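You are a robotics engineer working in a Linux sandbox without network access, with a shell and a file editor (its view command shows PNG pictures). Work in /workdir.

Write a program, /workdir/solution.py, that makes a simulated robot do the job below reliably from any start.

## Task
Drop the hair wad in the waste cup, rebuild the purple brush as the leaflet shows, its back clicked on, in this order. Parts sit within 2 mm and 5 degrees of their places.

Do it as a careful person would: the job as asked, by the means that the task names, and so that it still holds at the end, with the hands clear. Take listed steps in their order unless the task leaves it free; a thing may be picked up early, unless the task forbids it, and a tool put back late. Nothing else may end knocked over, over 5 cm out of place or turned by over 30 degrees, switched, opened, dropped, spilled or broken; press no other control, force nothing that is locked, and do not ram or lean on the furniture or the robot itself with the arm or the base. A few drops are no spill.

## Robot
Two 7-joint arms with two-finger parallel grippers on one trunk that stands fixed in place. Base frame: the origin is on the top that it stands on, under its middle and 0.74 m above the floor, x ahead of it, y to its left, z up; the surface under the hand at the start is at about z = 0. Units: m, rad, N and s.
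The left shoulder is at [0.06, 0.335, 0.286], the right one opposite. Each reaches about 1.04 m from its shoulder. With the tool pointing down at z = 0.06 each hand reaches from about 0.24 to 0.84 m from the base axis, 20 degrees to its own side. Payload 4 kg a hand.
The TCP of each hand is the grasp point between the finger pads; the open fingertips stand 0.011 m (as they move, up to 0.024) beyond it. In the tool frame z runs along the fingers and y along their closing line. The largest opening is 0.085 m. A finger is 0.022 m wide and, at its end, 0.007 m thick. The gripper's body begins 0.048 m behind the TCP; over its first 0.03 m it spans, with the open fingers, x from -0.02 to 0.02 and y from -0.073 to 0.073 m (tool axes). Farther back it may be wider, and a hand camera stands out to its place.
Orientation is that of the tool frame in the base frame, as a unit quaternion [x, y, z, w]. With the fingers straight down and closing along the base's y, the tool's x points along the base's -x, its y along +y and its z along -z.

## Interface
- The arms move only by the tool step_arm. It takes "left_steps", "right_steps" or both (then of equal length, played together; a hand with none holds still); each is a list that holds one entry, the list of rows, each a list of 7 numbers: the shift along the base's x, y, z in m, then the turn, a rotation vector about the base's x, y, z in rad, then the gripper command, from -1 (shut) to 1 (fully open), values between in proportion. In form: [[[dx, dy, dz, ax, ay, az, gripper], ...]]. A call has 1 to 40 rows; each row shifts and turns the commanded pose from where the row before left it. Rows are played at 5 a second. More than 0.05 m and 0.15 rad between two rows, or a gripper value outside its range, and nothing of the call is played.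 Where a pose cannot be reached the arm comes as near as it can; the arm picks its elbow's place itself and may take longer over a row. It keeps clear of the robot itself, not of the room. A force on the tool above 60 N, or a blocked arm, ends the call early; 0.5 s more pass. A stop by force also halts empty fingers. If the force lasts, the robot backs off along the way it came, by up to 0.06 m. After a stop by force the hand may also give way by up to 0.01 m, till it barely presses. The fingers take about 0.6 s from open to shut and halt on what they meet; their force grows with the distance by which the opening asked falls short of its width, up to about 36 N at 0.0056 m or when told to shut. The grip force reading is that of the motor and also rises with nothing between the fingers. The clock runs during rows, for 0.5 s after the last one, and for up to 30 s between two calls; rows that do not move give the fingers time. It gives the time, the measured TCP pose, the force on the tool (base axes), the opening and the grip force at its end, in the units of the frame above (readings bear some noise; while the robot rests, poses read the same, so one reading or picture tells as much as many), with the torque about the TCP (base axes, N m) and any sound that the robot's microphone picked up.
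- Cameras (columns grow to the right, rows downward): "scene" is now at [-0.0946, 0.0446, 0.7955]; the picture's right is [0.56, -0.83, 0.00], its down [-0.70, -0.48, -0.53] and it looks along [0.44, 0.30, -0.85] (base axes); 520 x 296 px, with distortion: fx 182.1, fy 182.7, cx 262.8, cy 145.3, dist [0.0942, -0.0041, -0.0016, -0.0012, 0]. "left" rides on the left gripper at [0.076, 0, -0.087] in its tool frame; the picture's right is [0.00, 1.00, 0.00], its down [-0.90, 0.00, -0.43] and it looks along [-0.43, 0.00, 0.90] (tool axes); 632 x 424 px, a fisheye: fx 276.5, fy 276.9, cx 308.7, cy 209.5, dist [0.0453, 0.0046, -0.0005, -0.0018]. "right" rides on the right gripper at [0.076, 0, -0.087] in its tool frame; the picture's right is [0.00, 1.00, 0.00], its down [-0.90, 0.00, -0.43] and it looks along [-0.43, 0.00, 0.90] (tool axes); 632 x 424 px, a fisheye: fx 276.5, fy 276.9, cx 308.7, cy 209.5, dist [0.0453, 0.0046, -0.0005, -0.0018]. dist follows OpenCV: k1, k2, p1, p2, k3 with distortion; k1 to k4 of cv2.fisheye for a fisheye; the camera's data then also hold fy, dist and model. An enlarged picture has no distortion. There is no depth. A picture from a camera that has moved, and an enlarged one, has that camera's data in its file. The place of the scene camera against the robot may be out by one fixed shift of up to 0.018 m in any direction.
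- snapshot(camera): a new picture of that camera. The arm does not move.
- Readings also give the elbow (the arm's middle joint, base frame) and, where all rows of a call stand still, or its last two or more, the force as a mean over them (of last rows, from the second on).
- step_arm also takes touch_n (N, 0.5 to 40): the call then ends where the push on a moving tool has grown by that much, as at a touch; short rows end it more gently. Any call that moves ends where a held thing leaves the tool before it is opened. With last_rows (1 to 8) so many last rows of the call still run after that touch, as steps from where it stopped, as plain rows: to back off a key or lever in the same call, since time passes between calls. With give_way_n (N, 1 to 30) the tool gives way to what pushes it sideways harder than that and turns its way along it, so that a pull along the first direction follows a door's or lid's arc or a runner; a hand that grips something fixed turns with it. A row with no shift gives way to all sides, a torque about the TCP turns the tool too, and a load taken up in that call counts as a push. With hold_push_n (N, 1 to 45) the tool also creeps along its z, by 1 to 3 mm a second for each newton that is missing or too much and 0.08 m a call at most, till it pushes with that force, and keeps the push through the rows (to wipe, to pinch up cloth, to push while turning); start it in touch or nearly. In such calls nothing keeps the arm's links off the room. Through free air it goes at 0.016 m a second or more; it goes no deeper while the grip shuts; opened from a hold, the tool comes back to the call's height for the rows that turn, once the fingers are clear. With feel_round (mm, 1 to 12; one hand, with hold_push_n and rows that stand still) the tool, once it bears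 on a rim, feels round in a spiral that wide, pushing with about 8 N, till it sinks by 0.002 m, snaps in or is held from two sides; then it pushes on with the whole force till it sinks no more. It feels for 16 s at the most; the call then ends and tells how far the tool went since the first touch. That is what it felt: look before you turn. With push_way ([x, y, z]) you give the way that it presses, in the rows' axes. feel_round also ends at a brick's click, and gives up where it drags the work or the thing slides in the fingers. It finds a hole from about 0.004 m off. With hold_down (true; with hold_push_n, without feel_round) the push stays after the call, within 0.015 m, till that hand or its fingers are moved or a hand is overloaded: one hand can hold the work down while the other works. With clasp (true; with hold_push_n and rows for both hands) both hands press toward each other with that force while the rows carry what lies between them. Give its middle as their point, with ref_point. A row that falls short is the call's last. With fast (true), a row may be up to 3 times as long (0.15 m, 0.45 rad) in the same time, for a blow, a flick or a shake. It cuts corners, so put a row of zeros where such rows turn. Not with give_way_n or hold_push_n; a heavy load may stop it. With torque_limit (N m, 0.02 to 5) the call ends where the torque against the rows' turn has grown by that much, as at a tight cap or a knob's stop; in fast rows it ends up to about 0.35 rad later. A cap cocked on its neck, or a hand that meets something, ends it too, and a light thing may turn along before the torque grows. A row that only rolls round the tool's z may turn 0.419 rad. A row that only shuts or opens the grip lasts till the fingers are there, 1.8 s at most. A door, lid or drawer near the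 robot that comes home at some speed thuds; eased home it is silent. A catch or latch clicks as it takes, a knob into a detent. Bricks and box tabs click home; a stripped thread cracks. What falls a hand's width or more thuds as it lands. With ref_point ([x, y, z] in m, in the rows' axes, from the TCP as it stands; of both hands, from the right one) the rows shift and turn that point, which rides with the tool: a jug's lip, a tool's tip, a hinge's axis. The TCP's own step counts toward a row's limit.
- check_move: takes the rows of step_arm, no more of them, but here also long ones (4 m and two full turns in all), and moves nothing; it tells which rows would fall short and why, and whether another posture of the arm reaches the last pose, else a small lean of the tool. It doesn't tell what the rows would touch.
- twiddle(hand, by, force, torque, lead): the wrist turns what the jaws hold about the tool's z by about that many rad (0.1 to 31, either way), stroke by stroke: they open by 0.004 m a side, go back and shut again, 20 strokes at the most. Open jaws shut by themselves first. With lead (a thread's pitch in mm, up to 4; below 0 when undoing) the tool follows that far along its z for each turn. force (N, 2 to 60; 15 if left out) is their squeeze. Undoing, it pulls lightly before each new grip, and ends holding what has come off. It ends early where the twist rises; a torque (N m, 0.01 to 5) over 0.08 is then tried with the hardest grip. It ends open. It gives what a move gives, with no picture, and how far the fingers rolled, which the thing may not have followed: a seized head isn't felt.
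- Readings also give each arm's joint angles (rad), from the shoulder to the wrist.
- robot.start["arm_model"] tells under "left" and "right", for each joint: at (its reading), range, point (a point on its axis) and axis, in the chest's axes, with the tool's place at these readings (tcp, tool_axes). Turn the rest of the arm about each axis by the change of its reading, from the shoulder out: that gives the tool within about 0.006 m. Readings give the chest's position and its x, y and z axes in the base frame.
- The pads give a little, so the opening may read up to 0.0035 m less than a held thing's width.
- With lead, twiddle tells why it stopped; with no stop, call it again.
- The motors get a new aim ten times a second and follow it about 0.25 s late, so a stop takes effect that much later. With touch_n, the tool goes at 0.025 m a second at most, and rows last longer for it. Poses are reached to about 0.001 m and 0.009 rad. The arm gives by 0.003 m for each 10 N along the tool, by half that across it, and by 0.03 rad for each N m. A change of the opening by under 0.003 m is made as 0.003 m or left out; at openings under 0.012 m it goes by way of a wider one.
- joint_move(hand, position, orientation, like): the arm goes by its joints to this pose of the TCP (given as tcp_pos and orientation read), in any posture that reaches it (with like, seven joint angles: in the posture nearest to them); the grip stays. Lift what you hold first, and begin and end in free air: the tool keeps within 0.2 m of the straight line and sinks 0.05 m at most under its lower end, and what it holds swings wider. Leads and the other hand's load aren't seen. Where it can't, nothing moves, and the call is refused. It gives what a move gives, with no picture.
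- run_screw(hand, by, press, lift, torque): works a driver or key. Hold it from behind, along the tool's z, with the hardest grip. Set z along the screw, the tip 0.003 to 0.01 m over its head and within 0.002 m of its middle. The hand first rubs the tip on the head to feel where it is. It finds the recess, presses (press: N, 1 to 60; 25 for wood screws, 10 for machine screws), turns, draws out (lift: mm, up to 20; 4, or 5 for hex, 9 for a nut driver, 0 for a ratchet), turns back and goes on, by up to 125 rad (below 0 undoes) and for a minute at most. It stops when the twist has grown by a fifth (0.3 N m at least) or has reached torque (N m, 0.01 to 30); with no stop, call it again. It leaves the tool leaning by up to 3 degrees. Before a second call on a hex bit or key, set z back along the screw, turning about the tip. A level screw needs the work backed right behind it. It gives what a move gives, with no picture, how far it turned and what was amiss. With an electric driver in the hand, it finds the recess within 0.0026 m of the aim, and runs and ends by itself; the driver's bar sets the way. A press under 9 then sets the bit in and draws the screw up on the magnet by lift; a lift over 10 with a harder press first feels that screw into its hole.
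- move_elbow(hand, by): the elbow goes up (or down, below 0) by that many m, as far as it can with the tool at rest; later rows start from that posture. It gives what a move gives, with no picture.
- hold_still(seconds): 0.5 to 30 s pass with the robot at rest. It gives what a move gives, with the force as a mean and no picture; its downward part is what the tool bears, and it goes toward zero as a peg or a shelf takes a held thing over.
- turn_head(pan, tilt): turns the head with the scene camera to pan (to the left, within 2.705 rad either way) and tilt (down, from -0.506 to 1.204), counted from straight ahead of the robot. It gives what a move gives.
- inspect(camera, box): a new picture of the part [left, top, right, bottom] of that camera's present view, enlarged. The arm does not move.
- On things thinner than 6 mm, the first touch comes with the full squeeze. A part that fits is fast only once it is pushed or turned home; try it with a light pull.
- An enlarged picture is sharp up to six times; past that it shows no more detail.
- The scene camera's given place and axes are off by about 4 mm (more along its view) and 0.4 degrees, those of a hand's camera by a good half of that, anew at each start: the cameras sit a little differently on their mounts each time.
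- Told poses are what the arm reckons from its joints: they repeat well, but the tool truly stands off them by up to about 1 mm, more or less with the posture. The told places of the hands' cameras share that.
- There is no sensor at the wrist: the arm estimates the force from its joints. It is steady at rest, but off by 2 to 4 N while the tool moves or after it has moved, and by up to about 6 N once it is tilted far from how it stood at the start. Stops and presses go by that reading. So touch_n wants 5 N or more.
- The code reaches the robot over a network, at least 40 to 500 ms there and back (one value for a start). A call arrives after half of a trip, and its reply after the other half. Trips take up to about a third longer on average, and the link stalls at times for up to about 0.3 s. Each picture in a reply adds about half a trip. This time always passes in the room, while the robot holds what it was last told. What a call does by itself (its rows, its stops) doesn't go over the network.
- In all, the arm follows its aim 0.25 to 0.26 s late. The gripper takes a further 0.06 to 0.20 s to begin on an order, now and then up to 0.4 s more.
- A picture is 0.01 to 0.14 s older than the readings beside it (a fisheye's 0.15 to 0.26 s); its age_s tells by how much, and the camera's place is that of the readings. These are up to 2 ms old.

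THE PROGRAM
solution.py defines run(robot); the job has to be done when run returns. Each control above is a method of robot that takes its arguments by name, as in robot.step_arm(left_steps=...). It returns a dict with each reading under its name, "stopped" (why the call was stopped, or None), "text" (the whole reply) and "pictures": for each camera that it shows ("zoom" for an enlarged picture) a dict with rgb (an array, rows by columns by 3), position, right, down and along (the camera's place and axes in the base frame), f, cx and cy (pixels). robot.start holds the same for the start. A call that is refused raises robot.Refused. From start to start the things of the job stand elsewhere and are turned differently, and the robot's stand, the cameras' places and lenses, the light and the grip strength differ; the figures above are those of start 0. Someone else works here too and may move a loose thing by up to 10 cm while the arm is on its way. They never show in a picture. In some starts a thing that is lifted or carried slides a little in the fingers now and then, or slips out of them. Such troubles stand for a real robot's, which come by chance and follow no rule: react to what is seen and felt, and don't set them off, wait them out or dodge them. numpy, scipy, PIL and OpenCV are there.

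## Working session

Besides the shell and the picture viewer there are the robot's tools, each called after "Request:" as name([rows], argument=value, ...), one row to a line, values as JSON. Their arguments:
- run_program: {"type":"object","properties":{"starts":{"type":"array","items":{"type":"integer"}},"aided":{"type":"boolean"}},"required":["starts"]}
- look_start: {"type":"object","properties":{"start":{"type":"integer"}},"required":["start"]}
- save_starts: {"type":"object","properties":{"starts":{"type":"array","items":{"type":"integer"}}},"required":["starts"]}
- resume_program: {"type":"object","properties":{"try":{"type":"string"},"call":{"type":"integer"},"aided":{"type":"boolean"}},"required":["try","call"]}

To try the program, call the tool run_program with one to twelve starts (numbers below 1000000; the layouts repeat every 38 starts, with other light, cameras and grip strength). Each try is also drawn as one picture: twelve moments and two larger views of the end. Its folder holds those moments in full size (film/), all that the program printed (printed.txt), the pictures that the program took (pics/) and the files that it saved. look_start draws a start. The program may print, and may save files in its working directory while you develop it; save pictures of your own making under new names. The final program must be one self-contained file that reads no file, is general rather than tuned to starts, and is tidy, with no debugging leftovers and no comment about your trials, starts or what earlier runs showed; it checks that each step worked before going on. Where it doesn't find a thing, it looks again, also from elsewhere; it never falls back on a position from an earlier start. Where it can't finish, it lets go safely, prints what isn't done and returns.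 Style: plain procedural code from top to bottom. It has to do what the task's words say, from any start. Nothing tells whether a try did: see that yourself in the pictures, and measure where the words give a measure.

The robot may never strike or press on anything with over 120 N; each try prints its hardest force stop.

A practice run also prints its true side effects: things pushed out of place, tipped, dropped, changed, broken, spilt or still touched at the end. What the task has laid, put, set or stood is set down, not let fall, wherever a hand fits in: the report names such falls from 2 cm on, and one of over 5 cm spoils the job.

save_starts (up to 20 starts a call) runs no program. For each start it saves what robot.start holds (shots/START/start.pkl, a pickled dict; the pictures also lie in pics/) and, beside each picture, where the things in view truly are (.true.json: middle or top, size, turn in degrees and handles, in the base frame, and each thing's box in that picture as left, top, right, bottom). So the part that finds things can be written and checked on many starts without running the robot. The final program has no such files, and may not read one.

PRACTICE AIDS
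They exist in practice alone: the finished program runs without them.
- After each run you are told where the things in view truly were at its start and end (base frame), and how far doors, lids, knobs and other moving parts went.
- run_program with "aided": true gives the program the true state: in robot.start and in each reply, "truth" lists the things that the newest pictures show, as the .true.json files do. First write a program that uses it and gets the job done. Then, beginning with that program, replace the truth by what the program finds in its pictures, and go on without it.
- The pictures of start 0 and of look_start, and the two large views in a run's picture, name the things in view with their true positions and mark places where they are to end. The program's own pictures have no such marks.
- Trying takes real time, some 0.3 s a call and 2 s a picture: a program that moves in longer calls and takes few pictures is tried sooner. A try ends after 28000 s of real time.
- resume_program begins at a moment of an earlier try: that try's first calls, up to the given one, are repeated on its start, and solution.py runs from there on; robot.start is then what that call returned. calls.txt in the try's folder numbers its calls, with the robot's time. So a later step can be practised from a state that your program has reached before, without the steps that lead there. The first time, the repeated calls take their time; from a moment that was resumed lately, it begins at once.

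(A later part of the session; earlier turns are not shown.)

Request:
run_program(starts=[33,17,24,37,25,22,2,11,34,8], aided=true)

```text
start 33: the program ran to its end; ended at 408 s after 289 calls; force stops 1, the hardest at 60 N; side effects: none; picture: runs/025_start33/film.png
truly, at the start (base frame, m): hair wad middle [0.373, 0.615, 0.051], turned 0.0 degrees; waste cup top [0.33, 0.723, 0.016], turned -90.0 degrees; red brush cushion middle [0.162, 0.227, 0.016], turned 171.0 degrees; pin row middle [0.352, 0.505, 0.027], turned 0.0 degrees; pin row middle [0.352, 0.463, 0.027], turned 0.0 degrees; pin row middle [0.352, 0.421, 0.027], turned 0.0 degrees; pin row middle [0.352, 0.379, 0.027], turned 0.0 degrees; pin row middle [0.352, 0.337, 0.027], turned 0.0 degrees; pin row middle [0.352, 0.295, 0.027], turned 0.0 degrees; pin row middle [0.352, 0.253, 0.027], turned 0.0 degrees; pin row middle [0.352, 0.211, 0.027], turned 0.0 degrees; pin row middle [0.352, 0.169, 0.027], turned 0.0 degrees; pin row middle [0.352, 0.127, 0.027], turned 0.0 degrees; purple brush back middle [0.172, 0.117, 0.016], turned -52.0 degrees; hairbrush middle [0.3, 0.615, 0.029], turned 0.0 degrees; waste cup middle [0.33, 0.723, 0.042], turned -90.0 degrees
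truly, at the end (base frame, m): hair wad middle [0.329, 0.722, 0.027], turned -180.0 degrees; waste cup top [0.33, 0.723, 0.016], turned -90.0 degrees; red brush cushion middle [0.162, 0.227, 0.016], turned 171.0 degrees; pin row middle [0.352, 0.505, 0.027], turned 0.0 degrees; pin row middle [0.352, 0.463, 0.027], turned 0.0 degrees; pin row middle [0.352, 0.421, 0.027], turned 0.0 degrees; pin row middle [0.352, 0.379, 0.027], turned 0.0 degrees; pin row middle [0.352, 0.337, 0.027], turned 0.0 degrees; pin row middle [0.352, 0.295, 0.027], turned 0.0 degrees; pin row middle [0.352, 0.253, 0.027], turned 0.0 degrees; pin row middle [0.352, 0.211, 0.027], turned 0.0 degrees; pin row middle [0.352, 0.169, 0.027], turned 0.0 degrees; pin row middle [0.352, 0.126, 0.027], turned 0.0 degrees; purple brush back middle [0.172, 0.117, 0.016], turned -52.0 degrees; hairbrush middle [0.301, 0.615, 0.029], turned 0.0 degrees; waste cup middle [0.33, 0.723, 0.042], turned -90.0 degrees
bin_wad: injected drop
bin_wad: the wad slipped out
bin_wad: the wad slipped out
bin_wad: the wad slipped out
bin_wad: the wad slipped out
return_brush: injected drop
return_brush: the yellow brush is not back in its place
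ok True

start 17: the program ran to its end; ended at 131 s after 113 calls; force stops 0; side effects: none; picture: runs/025_start17/film.png
truly, at the start (base frame, m): hair wad middle [0.373, 0.615, 0.051], turned 0.0 degrees; waste cup top [0.33, 0.723, 0.016], turned -90.0 degrees; red brush cushion middle [0.156, 0.194, 0.015], turned 132.0 degrees; pin row middle [0.352, 0.505, 0.027], turned 0.0 degrees; pin row middle [0.352, 0.463, 0.027], turned 0.0 degrees; pin row middle [0.352, 0.421, 0.027], turned 0.0 degrees; pin row middle [0.352, 0.379, 0.027], turned 0.0 degrees; pin row middle [0.352, 0.337, 0.027], turned 0.0 degrees; pin row middle [0.352, 0.295, 0.027], turned 0.0 degrees; pin row middle [0.352, 0.253, 0.027], turned 0.0 degrees; pin row middle [0.352, 0.211, 0.027], turned 0.0 degrees; pin row middle [0.352, 0.169, 0.027], turned 0.0 degrees; pin row middle [0.352, 0.127, 0.027], turned 0.0 degrees; purple brush back middle [0.183, 0.053, 0.014], turned 49.0 degrees; brush leaflet middle [0.562, 0.323, 0.133], turned -86.0 degrees; hairbrush middle [0.3, 0.615, 0.029], turned 0.0 degrees
truly, at the end (base frame, m): hair wad middle [0.441, -0.087, 0.039], turned -26.0 degrees; waste cup top [0.33, 0.723, 0.016], turned -90.0 degrees; red brush cushion middle [0.156, 0.194, 0.015], turned 132.0 degrees; pin row middle [0.352, 0.505, 0.027], turned 0.0 degrees; pin row middle [0.352, 0.463, 0.027], turned 0.0 degrees; pin row middle [0.352, 0.421, 0.027], turned 0.0 degrees; pin row middle [0.352, 0.379, 0.027], turned 0.0 degrees; pin row middle [0.352, 0.337, 0.027], turned 0.0 degrees; pin row middle [0.352, 0.295, 0.027], turned 0.0 degrees; pin row middle [0.352, 0.253, 0.027], turned 0.0 degrees; pin row middle [0.352, 0.211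, 0.027], turned 0.0 degrees; pin row middle [0.352, 0.169, 0.027], turned 0.0 degrees; pin row middle [0.352, 0.127, 0.027], turned 0.0 degrees; purple brush back middle [0.183, 0.053, 0.014], turned 49.0 degrees; waste cup middle [0.33, 0.723, 0.042], turned -90.0 degrees; brush board middle [0.3, 0.425, 0.023], turned -90.0 degrees
bin_wad: injected drop
bin_wad: no free place on the table
bin_wad: no free place on the table
bin_wad: no free place on the table
bin_wad: no free place on the table
bin_wad: no free place on the table
bin_wad: no free place on the table
bin_wad: no free place on the table
ok False

start 24: the program ran to its end; ended at 257 s after 141 calls; force stops 0; side effects: none; picture: runs/025_start24/film.png
truly, at the start (base frame, m): hair wad middle [0.404, 0.618, 0.051], turned 0.0 degrees; waste cup top [0.33, 0.723, 0.016], turned -90.0 degrees; red brush cushion middle [0.163, 0.233, 0.017], turned 155.0 degrees; pin row middle [0.352, 0.505, 0.027], turned 0.0 degrees; pin row middle [0.352, 0.463, 0.027], turned 0.0 degrees; pin row middle [0.352, 0.421, 0.027], turned 0.0 degrees; pin row middle [0.352, 0.379, 0.027], turned 0.0 degrees; pin row middle [0.352, 0.337, 0.027], turned 0.0 degrees; pin row middle [0.352, 0.295, 0.027], turned 0.0 degrees; pin row middle [0.352, 0.253, 0.027], turned 0.0 degrees; pin row middle [0.352, 0.211, 0.027], turned 0.0 degrees; pin row middle [0.352, 0.169, 0.027], turned 0.0 degrees; pin row middle [0.352, 0.127, 0.027], turned 0.0 degrees; purple brush back middle [0.241, 0.095, 0.019], turned 116.0 degrees; brush leaflet middle [0.552, 0.349, 0.133], turned -85.0 degrees; hairbrush middle [0.331, 0.618, 0.029], turned 0.0 degrees
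truly, at the end (base frame, m): hair wad middle [0.37, 0.046, 0.039], turned 10.0 degrees; red brush cushion middle [0.163, 0.233, 0.017], turned 155.0 degrees; pin row middle [0.352, 0.505, 0.027], turned 0.0 degrees; pin row middle [0.352, 0.463, 0.027], turned 0.0 degrees; pin row middle [0.352, 0.421, 0.027], turned 0.0 degrees; pin row middle [0.352, 0.379, 0.027], turned 0.0 degrees; pin row middle [0.352, 0.337, 0.027], turned 0.0 degrees; pin row middle [0.352, 0.295, 0.027], turned 0.0 degrees; pin row middle [0.352, 0.253, 0.027], turned 0.0 degrees; pin row middle [0.352, 0.211, 0.027], turned 0.0 degrees; pin row middle [0.352, 0.169, 0.027], turned 0.0 degrees; pin row middle [0.352, 0.127, 0.027], turned 0.0 degrees; purple brush back middle [0.258, 0.093, 0.019], turned 90.0 degrees; waste cup middle [0.33, 0.723, 0.042], turned -90.0 degrees; brush board middle [0.3, 0.425, 0.023], turned -90.0 degrees; purple brush handle middle [0.245, 0.405, 0.043], turned -90.0 degrees
bin_wad: injected drop
bin_wad: the right hand missed its grip
bin_wad: the right hand missed its grip
bin_wad: the right hand missed its grip
bin_wad: the right hand missed its grip
bin_wad: the right hand missed its grip
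bin_wad: the right hand missed its grip
bin_wad: the right hand missed its grip
ok False

start 37: the program ran to its end; ended at 274 s after 173 calls; force stops 0; side effects: none; picture: runs/025_start37/film.png
truly, at the start (base frame, m): hair wad middle [0.373, 0.615, 0.051], turned 0.0 degrees; waste cup top [0.402, 0.71, 0.016], turned 91.0 degrees; red brush cushion middle [0.176, 0.207, 0.019], turned 178.0 degrees; pin row middle [0.352, 0.505, 0.027], turned 0.0 degrees; pin row middle [0.352, 0.463, 0.027], turned 0.0 degrees; pin row middle [0.352, 0.421, 0.027], turned 0.0 degrees; pin row middle [0.352, 0.379, 0.027], turned 0.0 degrees; pin row middle [0.352, 0.337, 0.027], turned 0.0 degrees; pin row middle [0.352, 0.295, 0.027], turned 0.0 degrees; pin row middle [0.352, 0.253, 0.027], turned 0.0 degrees; pin row middle [0.352, 0.211, 0.027], turned 0.0 degrees; pin row middle [0.352, 0.169, 0.027], turned 0.0 degrees; pin row middle [0.352, 0.127, 0.027], turned 0.0 degrees; purple brush back middle [0.211, 0.089, 0.019], turned -49.0 degrees; brush leaflet middle [0.584, 0.426, 0.133], turned -94.0 degrees; waste cup middle [0.402, 0.71, 0.042], turned 91.0 degrees
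truly, at the end (base frame, m): hair wad middle [0.403, 0.712, 0.027], turned -1.0 degrees; waste cup top [0.402, 0.71, 0.016], turned 91.0 degrees; red brush cushion middle [0.176, 0.207, 0.019], turned 178.0 degrees; pin row middle [0.352, 0.505, 0.027], turned 0.0 degrees; pin row middle [0.352, 0.463, 0.027], turned 0.0 degrees; pin row middle [0.352, 0.421, 0.027], turned 0.0 degrees; pin row middle [0.352, 0.379, 0.027], turned 0.0 degrees; pin row middle [0.353, 0.337, 0.027], turned 0.0 degrees; pin row middle [0.352, 0.295, 0.027], turned 0.0 degrees; pin row middle [0.352, 0.253, 0.027], turned 0.0 degrees; pin row middle [0.352, 0.211, 0.027], turned 0.0 degrees; pin row middle [0.352, 0.169, 0.027], turned 0.0 degrees; pin row middle [0.352, 0.127, 0.027], turned 0.0 degrees; purple brush back middle [0.211, 0.089, 0.019], turned -49.0 degrees; hairbrush middle [0.3, 0.614, 0.029], turned 0.0 degrees; waste cup middle [0.402, 0.71, 0.042], turned 91.0 degrees
bin_wad: injected drop
bin_wad: injected drop
bin_wad: lost sight of the brush
ok True

start 25: the program ran to its end; ended at 170 s after 100 calls; force stops 0; side effects: none; picture: runs/025_start25/film.png
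truly, at the start (base frame, m): hair wad middle [0.291, 0.578, 0.051], turned 179.0 degrees; waste cup top [0.33, 0.723, 0.016], turned -90.0 degrees; red brush cushion middle [0.164, 0.223, 0.017], turned 23.0 degrees; pin row middle [0.352, 0.505, 0.027], turned 0.0 degrees; pin row middle [0.352, 0.463, 0.027], turned 0.0 degrees; pin row middle [0.352, 0.421, 0.027], turned 0.0 degrees; pin row middle [0.352, 0.379, 0.027], turned 0.0 degrees; pin row middle [0.352, 0.337, 0.027], turned 0.0 degrees; pin row middle [0.352, 0.295, 0.027], turned 0.0 degrees; pin row middle [0.352, 0.253, 0.027], turned 0.0 degrees; pin row middle [0.352, 0.211, 0.027], turned 0.0 degrees; pin row middle [0.352, 0.169, 0.027], turned 0.0 degrees; pin row middle [0.352, 0.127, 0.027], turned 0.0 degrees; purple brush back middle [0.202, 0.126, 0.019], turned -175.0 degrees; hairbrush middle [0.363, 0.576, 0.029], turned 179.0 degrees; waste cup middle [0.33, 0.723, 0.042], turned -90.0 degrees
truly, at the end (base frame, m): hair wad middle [0.292, 0.577, 0.051], turned 178.0 degrees; waste cup top [0.33, 0.723, 0.016], turned -90.0 degrees; red brush cushion middle [0.164, 0.223, 0.017], turned 23.0 degrees; pin row middle [0.352, 0.505, 0.027], turned 0.0 degrees; pin row middle [0.352, 0.463, 0.027], turned 0.0 degrees; pin row middle [0.352, 0.421, 0.027], turned 0.0 degrees; pin row middle [0.352, 0.379, 0.027], turned 0.0 degrees; pin row middle [0.352, 0.337, 0.027], turned 0.0 degrees; pin row middle [0.352, 0.295, 0.027], turned 0.0 degrees; pin row middle [0.352, 0.253, 0.027], turned 0.0 degrees; pin row middle [0.352, 0.211, 0.027], turned 0.0 degrees; pin row middle [0.352, 0.169, 0.027], turned 0.0 degrees; pin row middle [0.352, 0.127, 0.027], turned 0.0 degrees;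 purple brush back middle [0.202, 0.126, 0.019], turned -175.0 degrees; hairbrush middle [0.365, 0.575, 0.029], turned 178.0 degrees; waste cup middle [0.33, 0.723, 0.042], turned -90.0 degrees
bin_wad: injected drop
ok True

start 22: the program ran to its end; ended at 278 s after 162 calls; force stops 0; side effects: none; picture: runs/025_start22/film.png
truly, at the start (base frame, m): hair wad middle [0.446, 0.564, 0.051], turned 11.0 degrees; waste cup top [0.38, 0.673, 0.016], turned -90.0 degrees; red brush cushion middle [0.302, 0.148, 0.02], turned -103.0 degrees; pin row middle [0.402, 0.455, 0.027], turned 0.0 degrees; pin row middle [0.402, 0.413, 0.027], turned 0.0 degrees; pin row middle [0.402, 0.371, 0.027], turned 0.0 degrees; pin row middle [0.402, 0.329, 0.027], turned 0.0 degrees; pin row middle [0.402, 0.287, 0.027], turned 0.0 degrees; pin row middle [0.402, 0.245, 0.027], turned 0.0 degrees; pin row middle [0.402, 0.203, 0.027], turned 0.0 degrees; pin row middle [0.402, 0.161, 0.027], turned 0.0 degrees; pin row middle [0.402, 0.119, 0.027], turned 0.0 degrees; pin row middle [0.402, 0.077, 0.027], turned 0.0 degrees; purple brush back middle [0.233, 0.029, 0.015], turned -18.0 degrees; hairbrush middle [0.375, 0.55, 0.029], turned 11.0 degrees; purple brush handle middle [0.295, 0.355, 0.043], turned -90.0 degrees
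truly, at the end (base frame, m): hair wad middle [0.382, 0.675, 0.027], turned 172.0 degrees; waste cup top [0.382, 0.678, 0.016], turned -86.0 degrees; red brush cushion middle [0.303, 0.148, 0.02], turned -103.0 degrees; pin row middle [0.403, 0.455, 0.027], turned 0.0 degrees; pin row middle [0.403, 0.413, 0.027], turned 0.0 degrees; pin row middle [0.403, 0.371, 0.027], turned 0.0 degrees; pin row middle [0.403, 0.329, 0.027], turned 0.0 degrees; pin row middle [0.403, 0.288, 0.027], turned 0.0 degrees; pin row middle [0.404, 0.245, 0.027], turned 0.0 degrees; pin row middle [0.403, 0.203, 0.027], turned 0.0 degrees; pin row middle [0.403, 0.161, 0.027], turned 0.0 degrees; pin row middle [0.403, 0.119, 0.027], turned 0.0 degrees; pin row middle [0.403, 0.077, 0.027], turned 0.0 degrees; purple brush back middle [0.234, 0.029, 0.015], turned -18.0 degrees; waste cup middle [0.382, 0.678, 0.042], turned -86.0 degrees; hairbrush middle [0.375, 0.549, 0.029], turned 11.0 degrees
bin_wad: injected drop
bin_wad: injected drop
ok True

start 2: the program ran to its end; ended at 384 s after 255 calls; force stops 0; side effects: sb row8 is still touched; picture: runs/025_start2/film.png
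truly, at the start (base frame, m): hair wad middle [0.423, 0.665, 0.051], turned 0.0 degrees; waste cup top [0.38, 0.773, 0.016], turned -90.0 degrees; red brush cushion middle [0.389, 0.09, 0.014], turned 91.0 degrees; pin row middle [0.402, 0.555, 0.027], turned 0.0 degrees; pin row middle [0.402, 0.513, 0.027], turned 0.0 degrees; pin row middle [0.402, 0.471, 0.027], turned 0.0 degrees; pin row middle [0.402, 0.429, 0.027], turned 0.0 degrees; pin row middle [0.402, 0.387, 0.027], turned 0.0 degrees; pin row middle [0.402, 0.345, 0.027], turned 0.0 degrees; pin row middle [0.402, 0.303, 0.027], turned 0.0 degrees; pin row middle [0.402, 0.261, 0.027], turned 0.0 degrees; pin row middle [0.402, 0.219, 0.027], turned 0.0 degrees; pin row middle [0.402, 0.177, 0.027], turned 0.0 degrees; purple brush back middle [0.275, 0.144, 0.019], turned -92.0 degrees; brush leaflet middle [0.598, 0.564, 0.133], turned -87.0 degrees; purple brush handle middle [0.295, 0.455, 0.043], turned -90.0 degrees
truly, at the end (base frame, m): hair wad middle [0.285, 0.6, 0.048], turned -13.0 degrees; waste cup top [-0.196, 0.529, 0.016], turned 30.0 degrees; red brush cushion middle [0.391, 0.067, 0.008], turned 90.0 degrees; pin row middle [0.016, 0.612, 0.013], turned 95.0 degrees; pin row middle [0.08, 0.618, 0.034], turned 95.0 degrees; pin row middle [0.113, 0.615, 0.037], turned 94.0 degrees; pin row middle [0.138, 0.639, 0.02], turned 90.0 degrees; pin row middle [0.204, 0.627, 0.034], turned 95.0 degrees; pin row middle [0.284, 0.548, 0.013], turned -15.0 degrees; pin row middle [0.289, 0.636, 0.034], turned 95.0 degrees; pin row middle [0.318, 0.6, 0.22], turned -180.0 degrees; pin row middle [0.371, 0.649, 0.034], turned 95.0 degrees; pin row middle [0.455, 0.542, 0.021], turned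 -63.0 degrees; purple brush back middle [0.458, 0.48, 0.016], turned -3.0 degrees; purple brush handle middle [0.147, 0.512, 0.043], turned 5.0 degrees; brush leaflet middle [0.598, 0.564, 0.133], turned -87.0 degrees
bin_wad: injected drop
bin_wad: injected drop
bin_wad: the left hand missed its grip
bin_wad: lost sight of the cup
bin_wad: not found: cup
bin_wad: not found: cup
bin_wad: not found: cup
bin_wad: not found: cup
ok False

start 11: the program ran to its end; ended at 220 s after 122 calls; force stops 4, the hardest at 64 N; side effects: none; picture: runs/025_start11/film.png
truly, at the start (base frame, m): hair wad middle [0.452, 0.541, 0.051], turned -2.0 degrees; waste cup top [0.38, 0.673, 0.016], turned -90.0 degrees; red brush cushion middle [0.244, 0.198, 0.02], turned 66.0 degrees; pin row middle [0.402, 0.455, 0.027], turned 0.0 degrees; pin row middle [0.402, 0.413, 0.027], turned 0.0 degrees; pin row middle [0.402, 0.371, 0.027], turned 0.0 degrees; pin row middle [0.402, 0.329, 0.027], turned 0.0 degrees; pin row middle [0.402, 0.287, 0.027], turned 0.0 degrees; pin row middle [0.402, 0.245, 0.027], turned 0.0 degrees; pin row middle [0.402, 0.203, 0.027], turned 0.0 degrees; pin row middle [0.402, 0.161, 0.027], turned 0.0 degrees; pin row middle [0.402, 0.119, 0.027], turned 0.0 degrees; pin row middle [0.402, 0.077, 0.027], turned 0.0 degrees; purple brush back middle [0.285, 0.058, 0.019], turned -103.0 degrees; hairbrush middle [0.379, 0.543, 0.029], turned -2.0 degrees; brush leaflet middle [0.621, 0.369, 0.133], turned -91.0 degrees
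truly, at the end (base frame, m): hair wad middle [0.464, -0.022, 0.039], turned -1.0 degrees; red brush cushion middle [0.244, 0.198, 0.02], turned 66.0 degrees; pin row middle [0.402, 0.455, 0.027], turned 0.0 degrees; pin row middle [0.402, 0.413, 0.027], turned 0.0 degrees; pin row middle [0.402, 0.371, 0.027], turned 0.0 degrees; pin row middle [0.402, 0.329, 0.027], turned 0.0 degrees; pin row middle [0.402, 0.287, 0.027], turned 0.0 degrees; pin row middle [0.402, 0.245, 0.027], turned 0.0 degrees; pin row middle [0.402, 0.203, 0.027], turned 0.0 degrees; pin row middle [0.402, 0.161, 0.027], turned 0.0 degrees; pin row middle [0.402, 0.119, 0.027], turned 0.0 degrees; pin row middle [0.402, 0.077, 0.027], turned 0.0 degrees; purple brush back middle [0.285, 0.058, 0.019], turned -103.0 degrees; waste cup middle [0.38, 0.673, 0.042], turned -90.0 degrees; yellow t-shirt middle [0.203, -0.185, 0.035], its own corners (two of the hem, then the upper outer ends) [[0.123, -0.179, 0.002], [0.202, -0.159, 0.001], [0.221, -0.283, 0.001], [0.143, -0.112, 0.003]], the middle of its top edge [0.296, -0.237, 0.002], 18% lying open; brush board middle [0.35, 0.375, 0.023], turned -90.0 degrees
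bin_wad: injected drop
bin_wad: stopped in row 6 (left hand): the force on the tool passed its limit at 63 N (the readings are from after the stop) (hand on the other arm); the commanded pose is now the measured one
bin_wad: the right hand fell short
bin_wad: stopped in row 6 (left hand): the force on the tool passed its limit at 63 N (the readings are from after the stop) (hand on the other arm); the commanded pose is now the measured one
bin_wad: the right hand fell short
bin_wad: stopped in row 6 (right hand): the force on the tool passed its limit at 64 N (the readings are from after the stop) (hand on the other arm); the commanded pose is now the measured one
bin_wad: the right hand fell short
bin_wad: stopped in row 7 (left hand): the force on the tool passed its limit at 63 N (the readings are from after the stop) (hand on the other arm); the commanded pose is now the measured one
clear_hands: the right hand fell short
ok False

start 34: the program ran to its end; ended at 366 s after 218 calls; force stops 0; side effects: none; picture: runs/025_start34/film.png
truly, at the start (base frame, m): hair wad middle [0.372, 0.615, 0.051], turned 0.0 degrees; waste cup top [0.33, 0.723, 0.016], turned -90.0 degrees; red brush cushion middle [0.181, 0.245, 0.02], turned -80.0 degrees; pin row middle [0.352, 0.505, 0.027], turned 0.0 degrees; pin row middle [0.352, 0.463, 0.027], turned 0.0 degrees; pin row middle [0.352, 0.421, 0.027], turned 0.0 degrees; pin row middle [0.352, 0.379, 0.027], turned 0.0 degrees; pin row middle [0.352, 0.337, 0.027], turned 0.0 degrees; pin row middle [0.352, 0.295, 0.027], turned 0.0 degrees; pin row middle [0.352, 0.253, 0.027], turned 0.0 degrees; pin row middle [0.352, 0.211, 0.027], turned 0.0 degrees; pin row middle [0.352, 0.169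, 0.027], turned 0.0 degrees; pin row middle [0.352, 0.127, 0.027], turned 0.0 degrees; purple brush back middle [0.218, 0.121, 0.019], turned 102.0 degrees; brush leaflet middle [0.568, 0.393, 0.133], turned -98.0 degrees; purple brush handle middle [0.245, 0.405, 0.043], turned -90.0 degrees
truly, at the end (base frame, m): hair wad middle [0.307, 0.722, 0.054], turned -178.0 degrees; waste cup top [0.33, 0.723, 0.016], turned -89.0 degrees; red brush cushion middle [0.181, 0.244, 0.02], turned -80.0 degrees; pin row middle [0.352, 0.504, 0.027], turned 0.0 degrees; pin row middle [0.352, 0.462, 0.027], turned 0.0 degrees; pin row middle [0.352, 0.42, 0.027], turned 0.0 degrees; pin row middle [0.352, 0.378, 0.027], turned 0.0 degrees; pin row middle [0.351, 0.336, 0.027], turned 0.0 degrees; pin row middle [0.352, 0.294, 0.027], turned 0.0 degrees; pin row middle [0.352, 0.252, 0.027], turned 0.0 degrees; pin row middle [0.352, 0.21, 0.027], turned 0.0 degrees; pin row middle [0.352, 0.168, 0.027], turned 0.0 degrees; pin row middle [0.352, 0.126, 0.027], turned 0.0 degrees; purple brush back middle [0.218, 0.12, 0.019], turned 102.0 degrees; hairbrush middle [0.301, 0.615, 0.029], turned 0.0 degrees; waste cup middle [0.33, 0.723, 0.042], turned -89.0 degrees
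bin_wad: injected drop
bin_wad: injected drop
bin_wad: the left hand missed its grip
bin_wad: the left hand missed its grip
ok True

start 8: the program ran to its end; ended at 217 s after 134 calls; force stops 0; side effects: none; picture: runs/025_start8/film.png
truly, at the start (base frame, m): hair wad middle [0.373, 0.615, 0.051], turned 0.0 degrees; waste cup top [0.33, 0.723, 0.016], turned -90.0 degrees; red brush cushion middle [0.221, 0.234, 0.02], turned 67.0 degrees; pin row middle [0.352, 0.505, 0.027], turned 0.0 degrees; pin row middle [0.352, 0.463, 0.027], turned 0.0 degrees; pin row middle [0.352, 0.421, 0.027], turned 0.0 degrees; pin row middle [0.352, 0.379, 0.027], turned 0.0 degrees; pin row middle [0.352, 0.337, 0.027], turned 0.0 degrees; pin row middle [0.352, 0.295, 0.027], turned 0.0 degrees; pin row middle [0.352, 0.253, 0.027], turned 0.0 degrees; pin row middle [0.352, 0.211, 0.027], turned 0.0 degrees; pin row middle [0.352, 0.169, 0.027], turned 0.0 degrees; pin row middle [0.352, 0.127, 0.027], turned 0.0 degrees; purple brush back middle [0.192, 0.109, 0.019], turned -167.0 degrees; hairbrush middle [0.3, 0.615, 0.029], turned 0.0 degrees; purple brush handle middle [0.245, 0.405, 0.043], turned -90.0 degrees
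truly, at the end (base frame, m): hair wad middle [0.373, -0.053, 0.022], turned 117.0 degrees; red brush cushion middle [0.221, 0.234, 0.02], turned 67.0 degrees; pin row middle [0.352, 0.505, 0.027], turned 0.0 degrees; pin row middle [0.352, 0.463, 0.027], turned 0.0 degrees; pin row middle [0.352, 0.421, 0.027], turned 0.0 degrees; pin row middle [0.352, 0.379, 0.027], turned 0.0 degrees; pin row middle [0.352, 0.337, 0.027], turned 0.0 degrees; pin row middle [0.352, 0.295, 0.027], turned 0.0 degrees; pin row middle [0.352, 0.253, 0.027], turned 0.0 degrees; pin row middle [0.352, 0.211, 0.027], turned 0.0 degrees; pin row middle [0.352, 0.169, 0.027], turned 0.0 degrees; pin row middle [0.352, 0.127, 0.027], turned 0.0 degrees; purple brush back middle [0.192, 0.109, 0.019], turned -167.0 degrees; waste cup middle [0.33, 0.723, 0.042], turned -90.0 degrees; brush board middle [0.3, 0.425, 0.023], turned -90.0 degrees; purple brush handle middle [0.245, 0.405, 0.043], turned -90.0 degrees
bin_wad: injected drop
bin_wad: lost sight of the brush
bin_wad: lost sight of the brush
bin_wad: lost sight of the brush
bin_wad: lost sight of the brush
bin_wad: lost sight of the brush
bin_wad: lost sight of the brush
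bin_wad: lost sight of the brush
ok False
```

```bash
cd /workdir; for s in 25 2 11; do echo "=== $s"; awk '/INJECT/{f=1} f' runs/025_start$s/log.txt | grep -v -E "put_back|SETBACK in (bin_wad|return_brush) inj" | cut -c1-190 | head -$([ $s = 2 ] && echo 62 || echo 24); done
```

```text
=== 25
#42 t0 INJECT brush 0.43 [318.0 227.1 95.1] y75.0 t179.5
   moved #46 hair wad [0.291, 0.578, 0.051] [0.324, 0.363, 0.081] 92.0 0
   moved #46 hairbrush [0.363, 0.576, 0.029] [0.327, 0.291, 0.059] 92.0 0
#46 t84 search brush [319.0 267.0 26.0] y93.0 t0.0 s0.71 T[([327, 291, 59], 92.0, 0)]
#50 t88 search brush [327.0 285.0 26.0] y94.0 t0.0 s0.70 T[([327, 291, 59], 92.0, 0)]
#54 t98 search brush [342.0 293.0 26.0] y88.0 t0.0 s0.70 T[([327, 291, 59], 92.0, 0)]
#58 t106 search brush [311.0 291.0 26.0] y92.0 t0.0 s0.65 T[([327, 291, 59], 92.0, 0)]
#58 t106 find_in_depth brush [326.4 291.1 54.8] y90.0 t3.7 T[([327, 291, 59], 92.0, 0)]
#60 t107 wad_on False 0.16
#64 t112 search cup [329.0 723.0 67.0] y0.0 t0.0 s0.76 T[([], -90.0, None)]
#66 t114 wad_in_cup True T[([324, 363, 81], 92.0, 0)]
#70 t116 search cup [329.0 723.0 67.0] y0.0 t0.0 s0.79 T[([], -90.0, None)]
#72 t117 wad_in_cup True T[([324, 363, 81], 92.0, 0)]
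#72 t117 bin_wad None
#76 t122 search brush [326.4 282.1 26.0] y93.0 t0.0 s0.65 T[([327, 291, 59], 92.0, 0)]
#80 t132 search brush [340.4 293.1 26.0] y91.0 t0.0 s0.70 T[([327, 291, 59], 92.0, 0)]
#84 t139 search brush [312.4 293.1 26.0] y90.0 t0.0 s0.64 T[([327, 291, 59], 92.0, 0)]
#84 t139 find_in_depth brush [326.4 291.8 52.3] y90.5 t0.9 T[([327, 291, 59], 92.0, 0)]
#85 t139 best_grasp brush of 132: ('left', np.float64(1.0), '[326.5 273.9 69.1] y90.5 t165.9', 0.05)
#89 t149 close_on left [326.7 274.7 69.2] y90.5 t166.0 w0.0195 cost 1.0
  #93 stop stopped in row 12 (left hand): the force on the tool changed [0.3805, 0.5746, 0.0388] 0.0195 0.2499
#95 t162 set_down left [380.4 574.6 42.6] y178.0 t165.1
   moved #99 hair wad [0.324, 0.363, 0.081] [0.292, 0.577, 0.051] 178.0 0
   moved #99 hairbrush [0.327, 0.291, 0.059] [0.365, 0.575, 0.029] 178.0 0
=== 2
#45 t0 INJECT brush 0.06 [288.8 548.5 95.4] y0.1 t179.7
   moved #49 hair wad [0.423, 0.665, 0.051] [0.42, 0.666, 0.051] 2.0 0
#49 t81 search brush [347.0 664.0 26.0] y3.0 t0.0 s0.62 T[([350, 665, 29], 0.0, 0)]
   moved #53 hairbrush [0.35, 0.665, 0.029] [0.347, 0.663, 0.029] 2.0 0
#53 t85 search brush [348.0 663.0 26.0] y0.0 t0.0 s0.57 T[([347, 663, 29], 2.0, 0)]
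#53 t85 find_in_depth brush [348.0 663.0 26.0] y0.0 t0.0 T[([347, 663, 29], 2.0, 0)]
#55 t86 wad_on True 0.68
#58 t92 free_spot [ 0.475 -0.04   0.   ]
#62 t98 search brush [348.0 664.0 26.0] y3.0 t0.0 s0.59 T[([347, 663, 29], 2.0, 0)]
#62 t98 find_in_depth brush [348.0 664.0 26.0] y3.0 t0.0 T[([347, 663, 29], 2.0, 0)]
#63 t98 best_grasp brush of 132: ('left', np.float64(1.6), '[296.1 661.3 40.9] y3.0 t180.0', 0.05)
#67 t106 close_on left [296.2 660.7 40.4] y2.9 t179.6 w0.0264 cost 1.6
  #71 stop stopped in row 9 (left hand): the force on the tool changed  [0.4229, -0.0406, 0.0279] 0.0264 0.2499
#73 t118 set_down left [422.8 -40.3 28.4] y-0.1 t179.6
   moved #77 hair wad [0.42, 0.666, 0.051] [0.546, -0.042, 0.039] -1.0 0
   moved #77 hairbrush [0.347, 0.663, 0.029] [0.474, -0.041, 0.017] -1.0 0
#77 t121 search brush [474.7 -39.8 14.0] y0.0 t0.0 s0.70 T[([474, -41, 17], -1.0, 0)]
#79 t122 wad_on True 0.87
#84 t136 close_on right [452.9 -39.8 31.4] y179.8 t155.2 w0.0196 cost 2.7
#88 t143 close_on left [547.7 -40.0 49.7] y-0.2 t179.5 w0.0488 cost 0.0
  #89 heard pop
#95 t0 INJECT wad 0.38 [352.1 278.1 154.0] y0.1 t179.7
   moved #100 hair wad [0.546, -0.042, 0.039] [0.357, 0.233, 0.035] 8.0 58
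#100 t164 search brush [474.7 -39.8 14.0] y0.0 t0.0 s0.60 T[([474, -40, 17], 0.0, 0)]
#100 t164 find_in_depth brush [474.7 -39.8 14.0] y0.0 t0.0 T[([474, -40, 17], 0.0, 0)]
#102 t166 wad_on False 0.08
#106 t172 search cup [380.0 774.0 67.0] y0.0 t0.0 s0.85 T[([], -90.0, None)]
#108 t173 wad_in_cup False T[([357, 233, 35], 8.0, 58)]
#111 t177 search wad [358.0 222.0 24.0] y8.0 t0.0 s0.66 T[([357, 233, 35], 8.0, 58)]
#115 t181 search wad [361.0 232.0 24.0] y0.0 t0.0 s0.58 T[([357, 233, 35], 8.0, 58)]
#115 t181 find_in_depth wad [361.0 232.0 24.0] y0.0 t0.0 T[([357, 233, 35], 8.0, 58)]
#116 t181 best_grasp wad of 60: ('left', np.float64(1.3), '[341.0 232.0 36.0] y-0.0 t180.0', 0.065)
#122 SETBACK in close_on the left hand missed its grip
#122 SETBACK in bin_wad the left hand missed its grip
   moved #126 hair wad [0.357, 0.233, 0.035] [0.371, 0.228, 0.036] 4.0 70
#126 t194 search brush [474.7 -39.8 14.0] y0.0 t0.0 s0.69 T[([474, -40, 17], 0.0, 0)]
#126 t194 find_in_depth brush [474.7 -39.8 14.0] y0.0 t0.0 T[([474, -40, 17], 0.0, 0)]
#128 t196 wad_on False 0.09
#132 t203 search cup [380.0 774.0 67.0] y0.0 t0.0 s0.86 T[([], -90.0, None)]
#134 t204 wad_in_cup False T[([371, 228, 36], 4.0, 70)]
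#138 t209 search wad [371.0 226.0 24.0] y171.0 t0.0 s0.47 T[([371, 228, 36], 4.0, 70)]
#142 t214 search wad [373.0 232.0 24.0] y29.0 t0.0 s0.48 T[([371, 228, 36], 4.0, 70)]
#146 t221 search wad [375.0 223.0 24.0] y3.0 t0.0 s0.60 T[([371, 228, 36], 4.0, 70)]
#146 t221 find_in_depth wad [373.9 227.5 32.7] y-162.7 t27.3 T[([371, 228, 36], 4.0, 70)]
#147 t221 best_grasp wad of 60: ('left', np.float64(3.4), '[395.7 234.3 54.9] y-162.7 t177.3', 0.08)
#151 t238 close_on left [394.9 239.2 58.9] y-164.5 t177.6 w0.044 cost 3.4
  #155 heard thud
   moved #157 hair wad [0.371, 0.228, 0.036] [0.285, 0.6, 0.048] -13.0 49
   moved #157 red brush cushion [0.389, 0.09, 0.014] [0.391, 0.067, 0.008] 90.0 0
   moved #157 purple brush back [0.275, 0.144, 0.019] [0.458, 0.48, 0.016] -3.0 11
   moved #157 purple brush handle [0.295, 0.455, 0.043] [0.147, 0.512, 0.043] 5.0 0
#157 t247 search cup None s0.00 T[([], 30.0, None)]
#157 SETBACK in bin_wad lost sight of the cup
#162 t254 search brush [474.7 -39.8 14.0] y0.0 t0.0 s0.56 T[([474, -40, 17], 0.0, 0)]
#162 t254 find_in_depth brush [474.7 -39.8 14.0] y0.0 t0.0 T[([474, -40, 17], 0.0, 0)]
#164 t255 wad_on False 0.23
#167 t260 search cup None s0.01 T[([], 30.0, None)]
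#170 t264 search cup None s0.01 T[([], 30.0, None)]
#173 t269 search cup None s0.01 T[([], 30.0, None)]
#176 t275 search cup None s0.00 T[([], 30.0, None)]
#179 t280 search cup None s0.01 T[([], 30.0, None)]
#182 t283 search cup None s0.01 T[([], 30.0, None)]
=== 11
#42 t0 INJECT brush 0.84 [463.2 -79.4 94.8] y0.2 t179.8
   moved #46 hair wad [0.452, 0.541, 0.051] [0.463, -0.023, 0.039] -1.0 0
#46 t84 search brush None s0.16 T[([379, 543, 29], -2.0, 0)]
   moved #49 hairbrush [0.379, 0.543, 0.029] [0.39, -0.022, 0.017] -1.0 0
#49 t88 search brush [392.3 -21.9 14.0] y-2.0 t0.0 s0.64 T[([390, -22, 17], -1.0, 0)]
#53 t92 search brush [392.3 -20.9 14.0] y0.0 t0.0 s0.49 T[([390, -22, 17], -1.0, 0)]
#53 t92 find_in_depth brush [392.3 -20.9 14.0] y0.0 t0.0 T[([390, -22, 17], -1.0, 0)]
#55 t94 wad_on True 0.78
#60 t108 close_on right [370.9 -21.3 30.1] y-179.9 t155.0 w0.0195 cost 2.7
  #62 !! left hand out of reach, approached as far as the arm can: row 5 (row 5: the arm would meet the other arm; short by 0.022 m and 0.0 rad)
#62 SETBACK in close_on the left hand fell short
  #65 stop stopped in row 6 (left hand): the force on the tool passed i [0.3738, -0.0266, 0.1861] 0.0851 0.1405
#66 SETBACK in bin_wad stopped in row 6 (left hand): the force on the tool passed its limit at 63 N (the readings are from after the stop) (hand on the other arm); the commanded pose is now 
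#67 SETBACK in find_in_depth the right hand fell short
#67 SETBACK in bin_wad the right hand fell short
#71 t124 search brush [392.3 -20.9 14.0] y0.0 t0.0 s0.59 T[([390, -21, 17], -1.0, 0)]
#71 t124 find_in_depth brush [392.3 -20.9 14.0] y0.0 t0.0 T[([390, -21, 17], -1.0, 0)]
#73 t126 wad_on True 0.74
#78 t139 close_on right [370.1 -21.3 30.8] y-179.9 t155.0 w0.0195 cost 2.7
  #80 !! left hand out of reach, approached as far as the arm can: row 5 (row 5: the arm would meet the other arm; short by 0.022 m and 0.0 rad)
#80 SETBACK in close_on the left hand fell short
  #83 stop stopped in row 6 (left hand): the force on the tool passed i [0.3748, -0.0262, 0.1859] 0.0851 0.1408
#84 SETBACK in bin_wad stopped in row 6 (left hand): the force on the tool passed its limit at 63 N (the readings are from after the stop) (hand on the other arm); the commanded pose is now 
#85 SETBACK in find_in_depth the right hand fell short
```

```bash
cd /workdir; for s in 8 33 34; do echo "=== $s"; awk '/INJECT/{f=1} f' runs/025_start$s/log.txt | grep -v -E "put_back|SETBACK in (bin_wad|return_brush) inj|search cup|search brush.*14.0\]|wad_on False|find_in_depth brush.*14.0\]" | cut -c1-170 | head -$([ $s = 8 ] && echo 8 || echo 60); done; grep -h "left the tool" runs/022*/log.txt | cut -c1-150
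```

```text
=== 8
#68 t0 INJECT wad 0.73 [449.8 -14.6 131.3] y0.1 t179.7
   moved #73 hair wad [0.497, -0.031, 0.039] [0.373, -0.053, 0.022] 117.0 20
#73 t127 search brush None s0.40 T[([425, -30, 17], 0.0, 0)]
#73 SETBACK in find_in_depth lost sight of the brush
#73 SETBACK in bin_wad lost sight of the brush
#76 t132 search brush None s0.22 T[([425, -30, 17], 0.0, 0)]
#83 t141 search brush None s0.40 T[([425, -30, 17], 0.0, 0)]
#83 SETBACK in find_in_depth lost sight of the brush
=== 33
#68 t0 INJECT wad 0.26 [302.0 114.0 141.8] y-0.0 t179.6
   moved #73 hair wad [0.497, -0.03, 0.039] [0.293, 0.043, 0.011] -12.0 3
#81 t129 wad_in_cup False T[([293, 43, 11], -12.0, 3)]
#84 t132 search wad None s0.24 T[([293, 43, 11], -12.0, 3)]
#87 t136 search wad [296.0 43.4 12.0] y164.0 t0.0 s0.67 T[([293, 43, 11], -12.0, 3)]
#91 t142 search wad [292.0 43.4 12.0] y168.0 t0.0 s0.83 T[([293, 43, 11], -12.0, 3)]
#91 t142 find_in_depth wad [292.0 43.4 12.0] y168.0 t0.0 T[([293, 43, 11], -12.0, 3)]
#92 t142 best_grasp wad of 60: ('left', np.float64(1.4), '[292.0 43.4 24.0] y168.0 t180.0', 0.08)
#96 t150 close_on left [294.0 44.5 33.8] y168.4 t179.4 w0.0405 cost 1.4
  #97 stop stopped in row 4 (left hand): the held thing left the tool;  [0.2927, 0.0436, 0.0539] 0.0 0.2513
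#97 SETBACK in bin_wad the wad slipped out
   moved #102 hair wad [0.293, 0.043, 0.011] [0.293, 0.036, 0.011] -12.0 2
#110 t167 wad_in_cup False T[([293, 36, 11], -12.0, 2)]
#113 t170 search wad None s0.17 T[([293, 36, 11], -12.0, 2)]
#116 t174 search wad [298.0 36.1 12.0] y164.0 t0.0 s0.71 T[([293, 36, 11], -12.0, 2)]
#120 t181 search wad [293.0 35.1 12.0] y168.0 t0.0 s0.81 T[([293, 36, 11], -12.0, 2)]
#120 t181 find_in_depth wad [293.0 35.1 12.0] y168.0 t0.0 T[([293, 36, 11], -12.0, 2)]
#121 t181 best_grasp wad of 60: ('left', np.float64(1.4), '[293.0 35.1 24.0] y168.0 t180.0', 0.08)
  #125 stop stopped in row 1 (left hand): the force on the tool passed i [0.2944, 0.0431, 0.0311] 0.0543 0.2513
#125 t188 close_on left [294.4 43.1 31.1] y168.2 t177.8 w0.0543 cost 1.4
#126 SETBACK in bin_wad the wad slipped out
   moved #131 hair wad [0.293, 0.036, 0.011] [0.298, 0.045, 0.011] -12.0 3
#139 t205 wad_in_cup False T[([298, 45, 11], -12.0, 3)]
#142 t208 search wad None s0.18 T[([298, 45, 11], -12.0, 3)]
#145 t212 search wad [301.1 47.5 12.0] y168.0 t0.0 s0.66 T[([298, 45, 11], -12.0, 3)]
#149 t219 search wad [296.1 45.5 12.0] y168.0 t0.0 s0.83 T[([298, 45, 11], -12.0, 3)]
#149 t219 find_in_depth wad [296.1 45.5 12.0] y168.0 t0.0 T[([298, 45, 11], -12.0, 3)]
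#150 t219 best_grasp wad of 60: ('left', np.float64(1.4), '[296.1 45.5 24.0] y168.0 t180.0', 0.08)
#154 t226 close_on left [298.3 45.9 34.4] y168.3 t179.3 w0.04 cost 1.4
  #155 stop stopped in row 4 (left hand): the held thing left the tool;  [0.2955, 0.0445, 0.0542] 0.0 0.2512
#155 SETBACK in bin_wad the wad slipped out
   moved #160 hair wad [0.298, 0.045, 0.011] [0.299, 0.039, 0.011] -10.0 2
#168 t243 wad_in_cup False T[([299, 39, 11], -10.0, 2)]
#171 t246 search wad None s0.19 T[([299, 39, 11], -10.0, 2)]
#174 t250 search wad [304.2 40.2 12.0] y168.0 t0.0 s0.65 T[([299, 39, 11], -10.0, 2)]
#178 t257 search wad [299.2 39.2 12.0] y169.0 t0.0 s0.81 T[([299, 39, 11], -10.0, 2)]
#178 t257 find_in_depth wad [299.2 39.2 12.0] y169.0 t0.0 T[([299, 39, 11], -10.0, 2)]
#179 t257 best_grasp wad of 60: ('left', np.float64(1.4), '[299.2 39.2 24.0] y169.0 t180.0', 0.08)
#183 t263 close_on left [301.1 40.5 35.1] y169.6 t179.1 w0.0392 cost 1.4
  #184 stop stopped in row 3 (left hand): the held thing left the tool;  [0.298, 0.039, 0.0533] 0.0 0.2512
#184 SETBACK in bin_wad the wad slipped out
   moved #189 hair wad [0.299, 0.039, 0.011] [0.295, 0.023, 0.011] -5.0 3
#197 t280 wad_in_cup False T[([295, 23, 11], -5.0, 3)]
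#200 t283 search wad None s0.20 T[([295, 23, 11], -5.0, 3)]
#203 t287 search wad [298.0 23.8 12.0] y177.0 t0.0 s0.70 T[([295, 23, 11], -5.0, 3)]
#207 t294 search wad [293.0 21.8 12.0] y175.0 t0.0 s0.80 T[([295, 23, 11], -5.0, 3)]
#207 t294 find_in_depth wad [293.0 21.8 12.0] y175.0 t0.0 T[([295, 23, 11], -5.0, 3)]
#208 t294 best_grasp wad of 60: ('left', 0.0, '[293.0 21.8 24.0] y175.0 t180.0', 0.065)
#212 t301 close_on left [293.1 22.5 23.3] y174.8 t179.7 w0.0493 cost 0.0
   moved #218 hair wad [0.295, 0.023, 0.011] [0.31, 0.723, 0.179] -179.0 3
   moved #226 hair wad [0.31, 0.723, 0.179] [0.329, 0.722, 0.027] -180.0 3
#228 t318 wad_in_cup True T[([329, 722, 27], -180.0, 3)]
#228 t318 bin_wad None
#233 t325 best_grasp brush of 132: ('left', np.float64(0.0), '[412.7 -30.2 28.9] y-0.0 t180.0', 0.05)
#237 t331 close_on left [412.6 -30.4 28.8] y0.0 t179.9 w0.0196 cost 0.0
#239 t0 INJECT brush 0.38 [289.2 268.7 94.2] y-0.1 t179.7
#243 t340 search brush None s0.24 T[([423, -30, 17], 0.0, 0)]
   moved #246 hairbrush [0.423, -0.03, 0.017] [0.3, 0.148, 0.037] 0.0 88
#246 t344 search brush [297.0 157.0 26.0] y1.0 t0.0 s0.55 T[([300, 148, 37], 0.0, 88)]
#250 t347 search brush [273.0 154.0 26.0] y-179.0 t0.0 s0.56 T[([300, 148, 37], 0.0, 88)]
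=== 34
#42 t0 INJECT brush 0.4 [260.1 224.4 95.3] y0.2 t179.8
   moved #46 hair wad [0.372, 0.615, 0.051] [0.433, 0.312, 0.061] -6.0 8
#46 t86 search brush [356.0 309.0 26.0] y-6.0 t0.0 s0.76 T[([300, 615, 29], 0.0, 0)]
   moved #50 hairbrush [0.3, 0.615, 0.029] [0.358, 0.319, 0.049] -6.0 8
#50 t90 search brush [353.0 320.0 26.0] y-9.0 t0.0 s0.56 T[([358, 319, 49], -6.0, 8)]
#54 t96 search brush [357.0 310.0 26.0] y-4.0 t0.0 s0.75 T[([358, 319, 49], -6.0, 8)]
#58 t104 search brush [360.0 325.0 26.0] y-9.0 t0.0 s0.73 T[([358, 319, 49], -6.0, 8)]
#58 t104 find_in_depth brush [358.1 317.6 41.5] y-6.5 t5.1 T[([358, 319, 49], -6.0, 8)]
#60 t105 wad_on True 0.68
#63 t111 free_spot [ 0.425 -0.03   0.   ]
#67 t116 search brush [353.1 319.6 26.0] y-7.0 t0.0 s0.57 T[([358, 319, 49], -6.0, 8)]
#71 t121 search brush [358.1 311.6 26.0] y-2.0 t0.0 s0.73 T[([358, 319, 49], -6.0, 8)]
#75 t129 search brush [360.1 324.6 26.0] y-10.0 t0.0 s0.74 T[([358, 319, 49], -6.0, 8)]
#75 t129 find_in_depth brush [358.8 318.1 39.5] y-6.0 t8.1 T[([358, 319, 49], -6.0, 8)]
#76 t129 best_grasp brush of 132: ('left', np.float64(2.4), '[290.0 325.4 64.4] y-6.0 t171.9', 0.05)
#80 t139 close_on left [291.0 325.6 64.8] y-5.9 t172.3 w0.0296 cost 2.4
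  #84 stop stopped in row 11 (left hand): the force on the tool changed [0.3538, -0.0297, 0.0239] 0.0296 0.25
#86 t151 set_down left [354.1 -29.4 29.4] y0.1 t179.5
   moved #90 hair wad [0.433, 0.312, 0.061] [0.495, -0.031, 0.039] -1.0 0
   moved #90 hairbrush [0.358, 0.319, 0.049] [0.423, -0.03, 0.017] -1.0 0
#92 t156 wad_on True 0.82
#97 t169 close_on right [401.9 -29.9 30.4] y179.9 t155.0 w0.0198 cost 2.7
#101 t177 close_on left [495.7 -29.9 49.2] y-0.0 t179.7 w0.0483 cost 0.0
  #102 heard pop
  #108 heard thud
#108 t0 INJECT wad 0.31 [301.8 190.3 147.6] y0.0 t179.7
   moved #113 hair wad [0.495, -0.031, 0.039] [0.299, 0.098, 0.023] -8.0 3
#121 t209 wad_in_cup False T[([299, 98, 23], -8.0, 3)]
#124 t212 search wad None s0.24 T[([299, 98, 23], -8.0, 3)]
#127 t217 search wad [301.0 100.0 24.0] y171.0 t0.0 s0.78 T[([299, 98, 23], -8.0, 3)]
#131 t224 search wad [296.0 99.0 24.0] y174.0 t0.0 s0.85 T[([299, 98, 23], -8.0, 3)]
#131 t224 find_in_depth wad [296.0 99.0 24.0] y174.0 t0.0 T[([299, 98, 23], -8.0, 3)]
#132 t224 best_grasp wad of 60: ('left', np.float64(0.9), '[296.0 99.0 36.0] y174.0 t180.0', 0.08)
#138 SETBACK in close_on the left hand missed its grip
#138 SETBACK in bin_wad the left hand missed its grip
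#150 t257 wad_in_cup False T[([300, 98, 23], -10.0, 3)]
#154 t264 search wad [296.0 99.0 24.0] y173.0 t0.0 s0.84 T[([300, 98, 23], -10.0, 3)]
#154 t264 find_in_depth wad [296.0 99.0 24.0] y173.0 t0.0 T[([300, 98, 23], -10.0, 3)]
#155 t264 best_grasp wad of 60: ('left', np.float64(0.9), '[296.0 99.0 36.0] y-7.0 t180.0', 0.08)
#161 SETBACK in close_on the left hand missed its grip
#161 SETBACK in bin_wad the left hand missed its grip
#173 t297 wad_in_cup False T[([299, 97, 23], -11.0, 3)]
#177 t305 search wad [296.0 98.0 24.0] y171.0 t0.0 s0.83 T[([299, 97, 23], -11.0, 3)]
#177 t305 find_in_depth wad [296.0 98.0 24.0] y171.0 t0.0 T[([299, 97, 23], -11.0, 3)]
#178 t305 best_grasp wad of 60: ('left', np.float64(1.0), '[276.2 101.1 36.0] y171.0 t180.0', 0.08)
#182 t312 close_on left [276.2 101.1 36.4] y170.6 t179.8 w0.0483 cost 1.0
   moved #188 hair wad [0.299, 0.097, 0.023] [0.287, 0.723, 0.179] 179.0 1
   moved #196 hair wad [0.287, 0.723, 0.179] [0.307, 0.722, 0.054] -178.0 58
#198 t333 wad_in_cup True T[([307, 722, 54], -178.0, 58)]
#198 t333 bin_wad None
#203 t340 best_grasp brush of 132: ('left', np.float64(0.0), '[411.2 -28.7 28.9] y-0.0 t180.0', 0.05)
#207 t348 close_on left [411.6 -27.9 29.1] y0.2 t179.9 w0.0198 cost 0.0
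  #211 stop stopped in row 8 (left hand): the force on the tool changed  [0.2889, 0.6148, 0.041] 0.0198 0.2511
#213 t361 set_down left [288.4 615.8 41.1] y0.2 t179.9
   moved #217 hairbrush [0.423, -0.03, 0.017] [0.301, 0.615, 0.029] 0.0 0
#217 t364 search brush [301.0 615.0 26.0] y0.0 t0.0 s0.68 T[([301, 615, 29], 0.0, 0)]
#217 t364 find_in_depth brush [301.0 615.0 26.0] y0.0 t0.0 T[([301, 615, 29], 0.0, 0)]
#217 t364 return_brush None
wall {'step_arm': 425, 'joint_move': 11, 'snapshot': 69, 'inspect': 6, 'check_move': 21} cpu 12
  #79 stop stopped in row 5 (left hand): the held thing left the tool;  [0.3981, 0.0457, 0.1049] 0.0 0.2502
  #256 stop stopped in row 7 (left hand): the held thing left the tool;  [0.3645, 0.4385, 0.1056] 0.0 0.2493
  #38 stop stopped in row 6 (left hand): the held thing left the tool;  [0.382, 0.4299, 0.1048] 0.0 0.2501
  #207 stop stopped in row 3 (left hand): the held thing left the tool;  [0.3581, 0.3783, 0.0863] 0.0 0.2497
```

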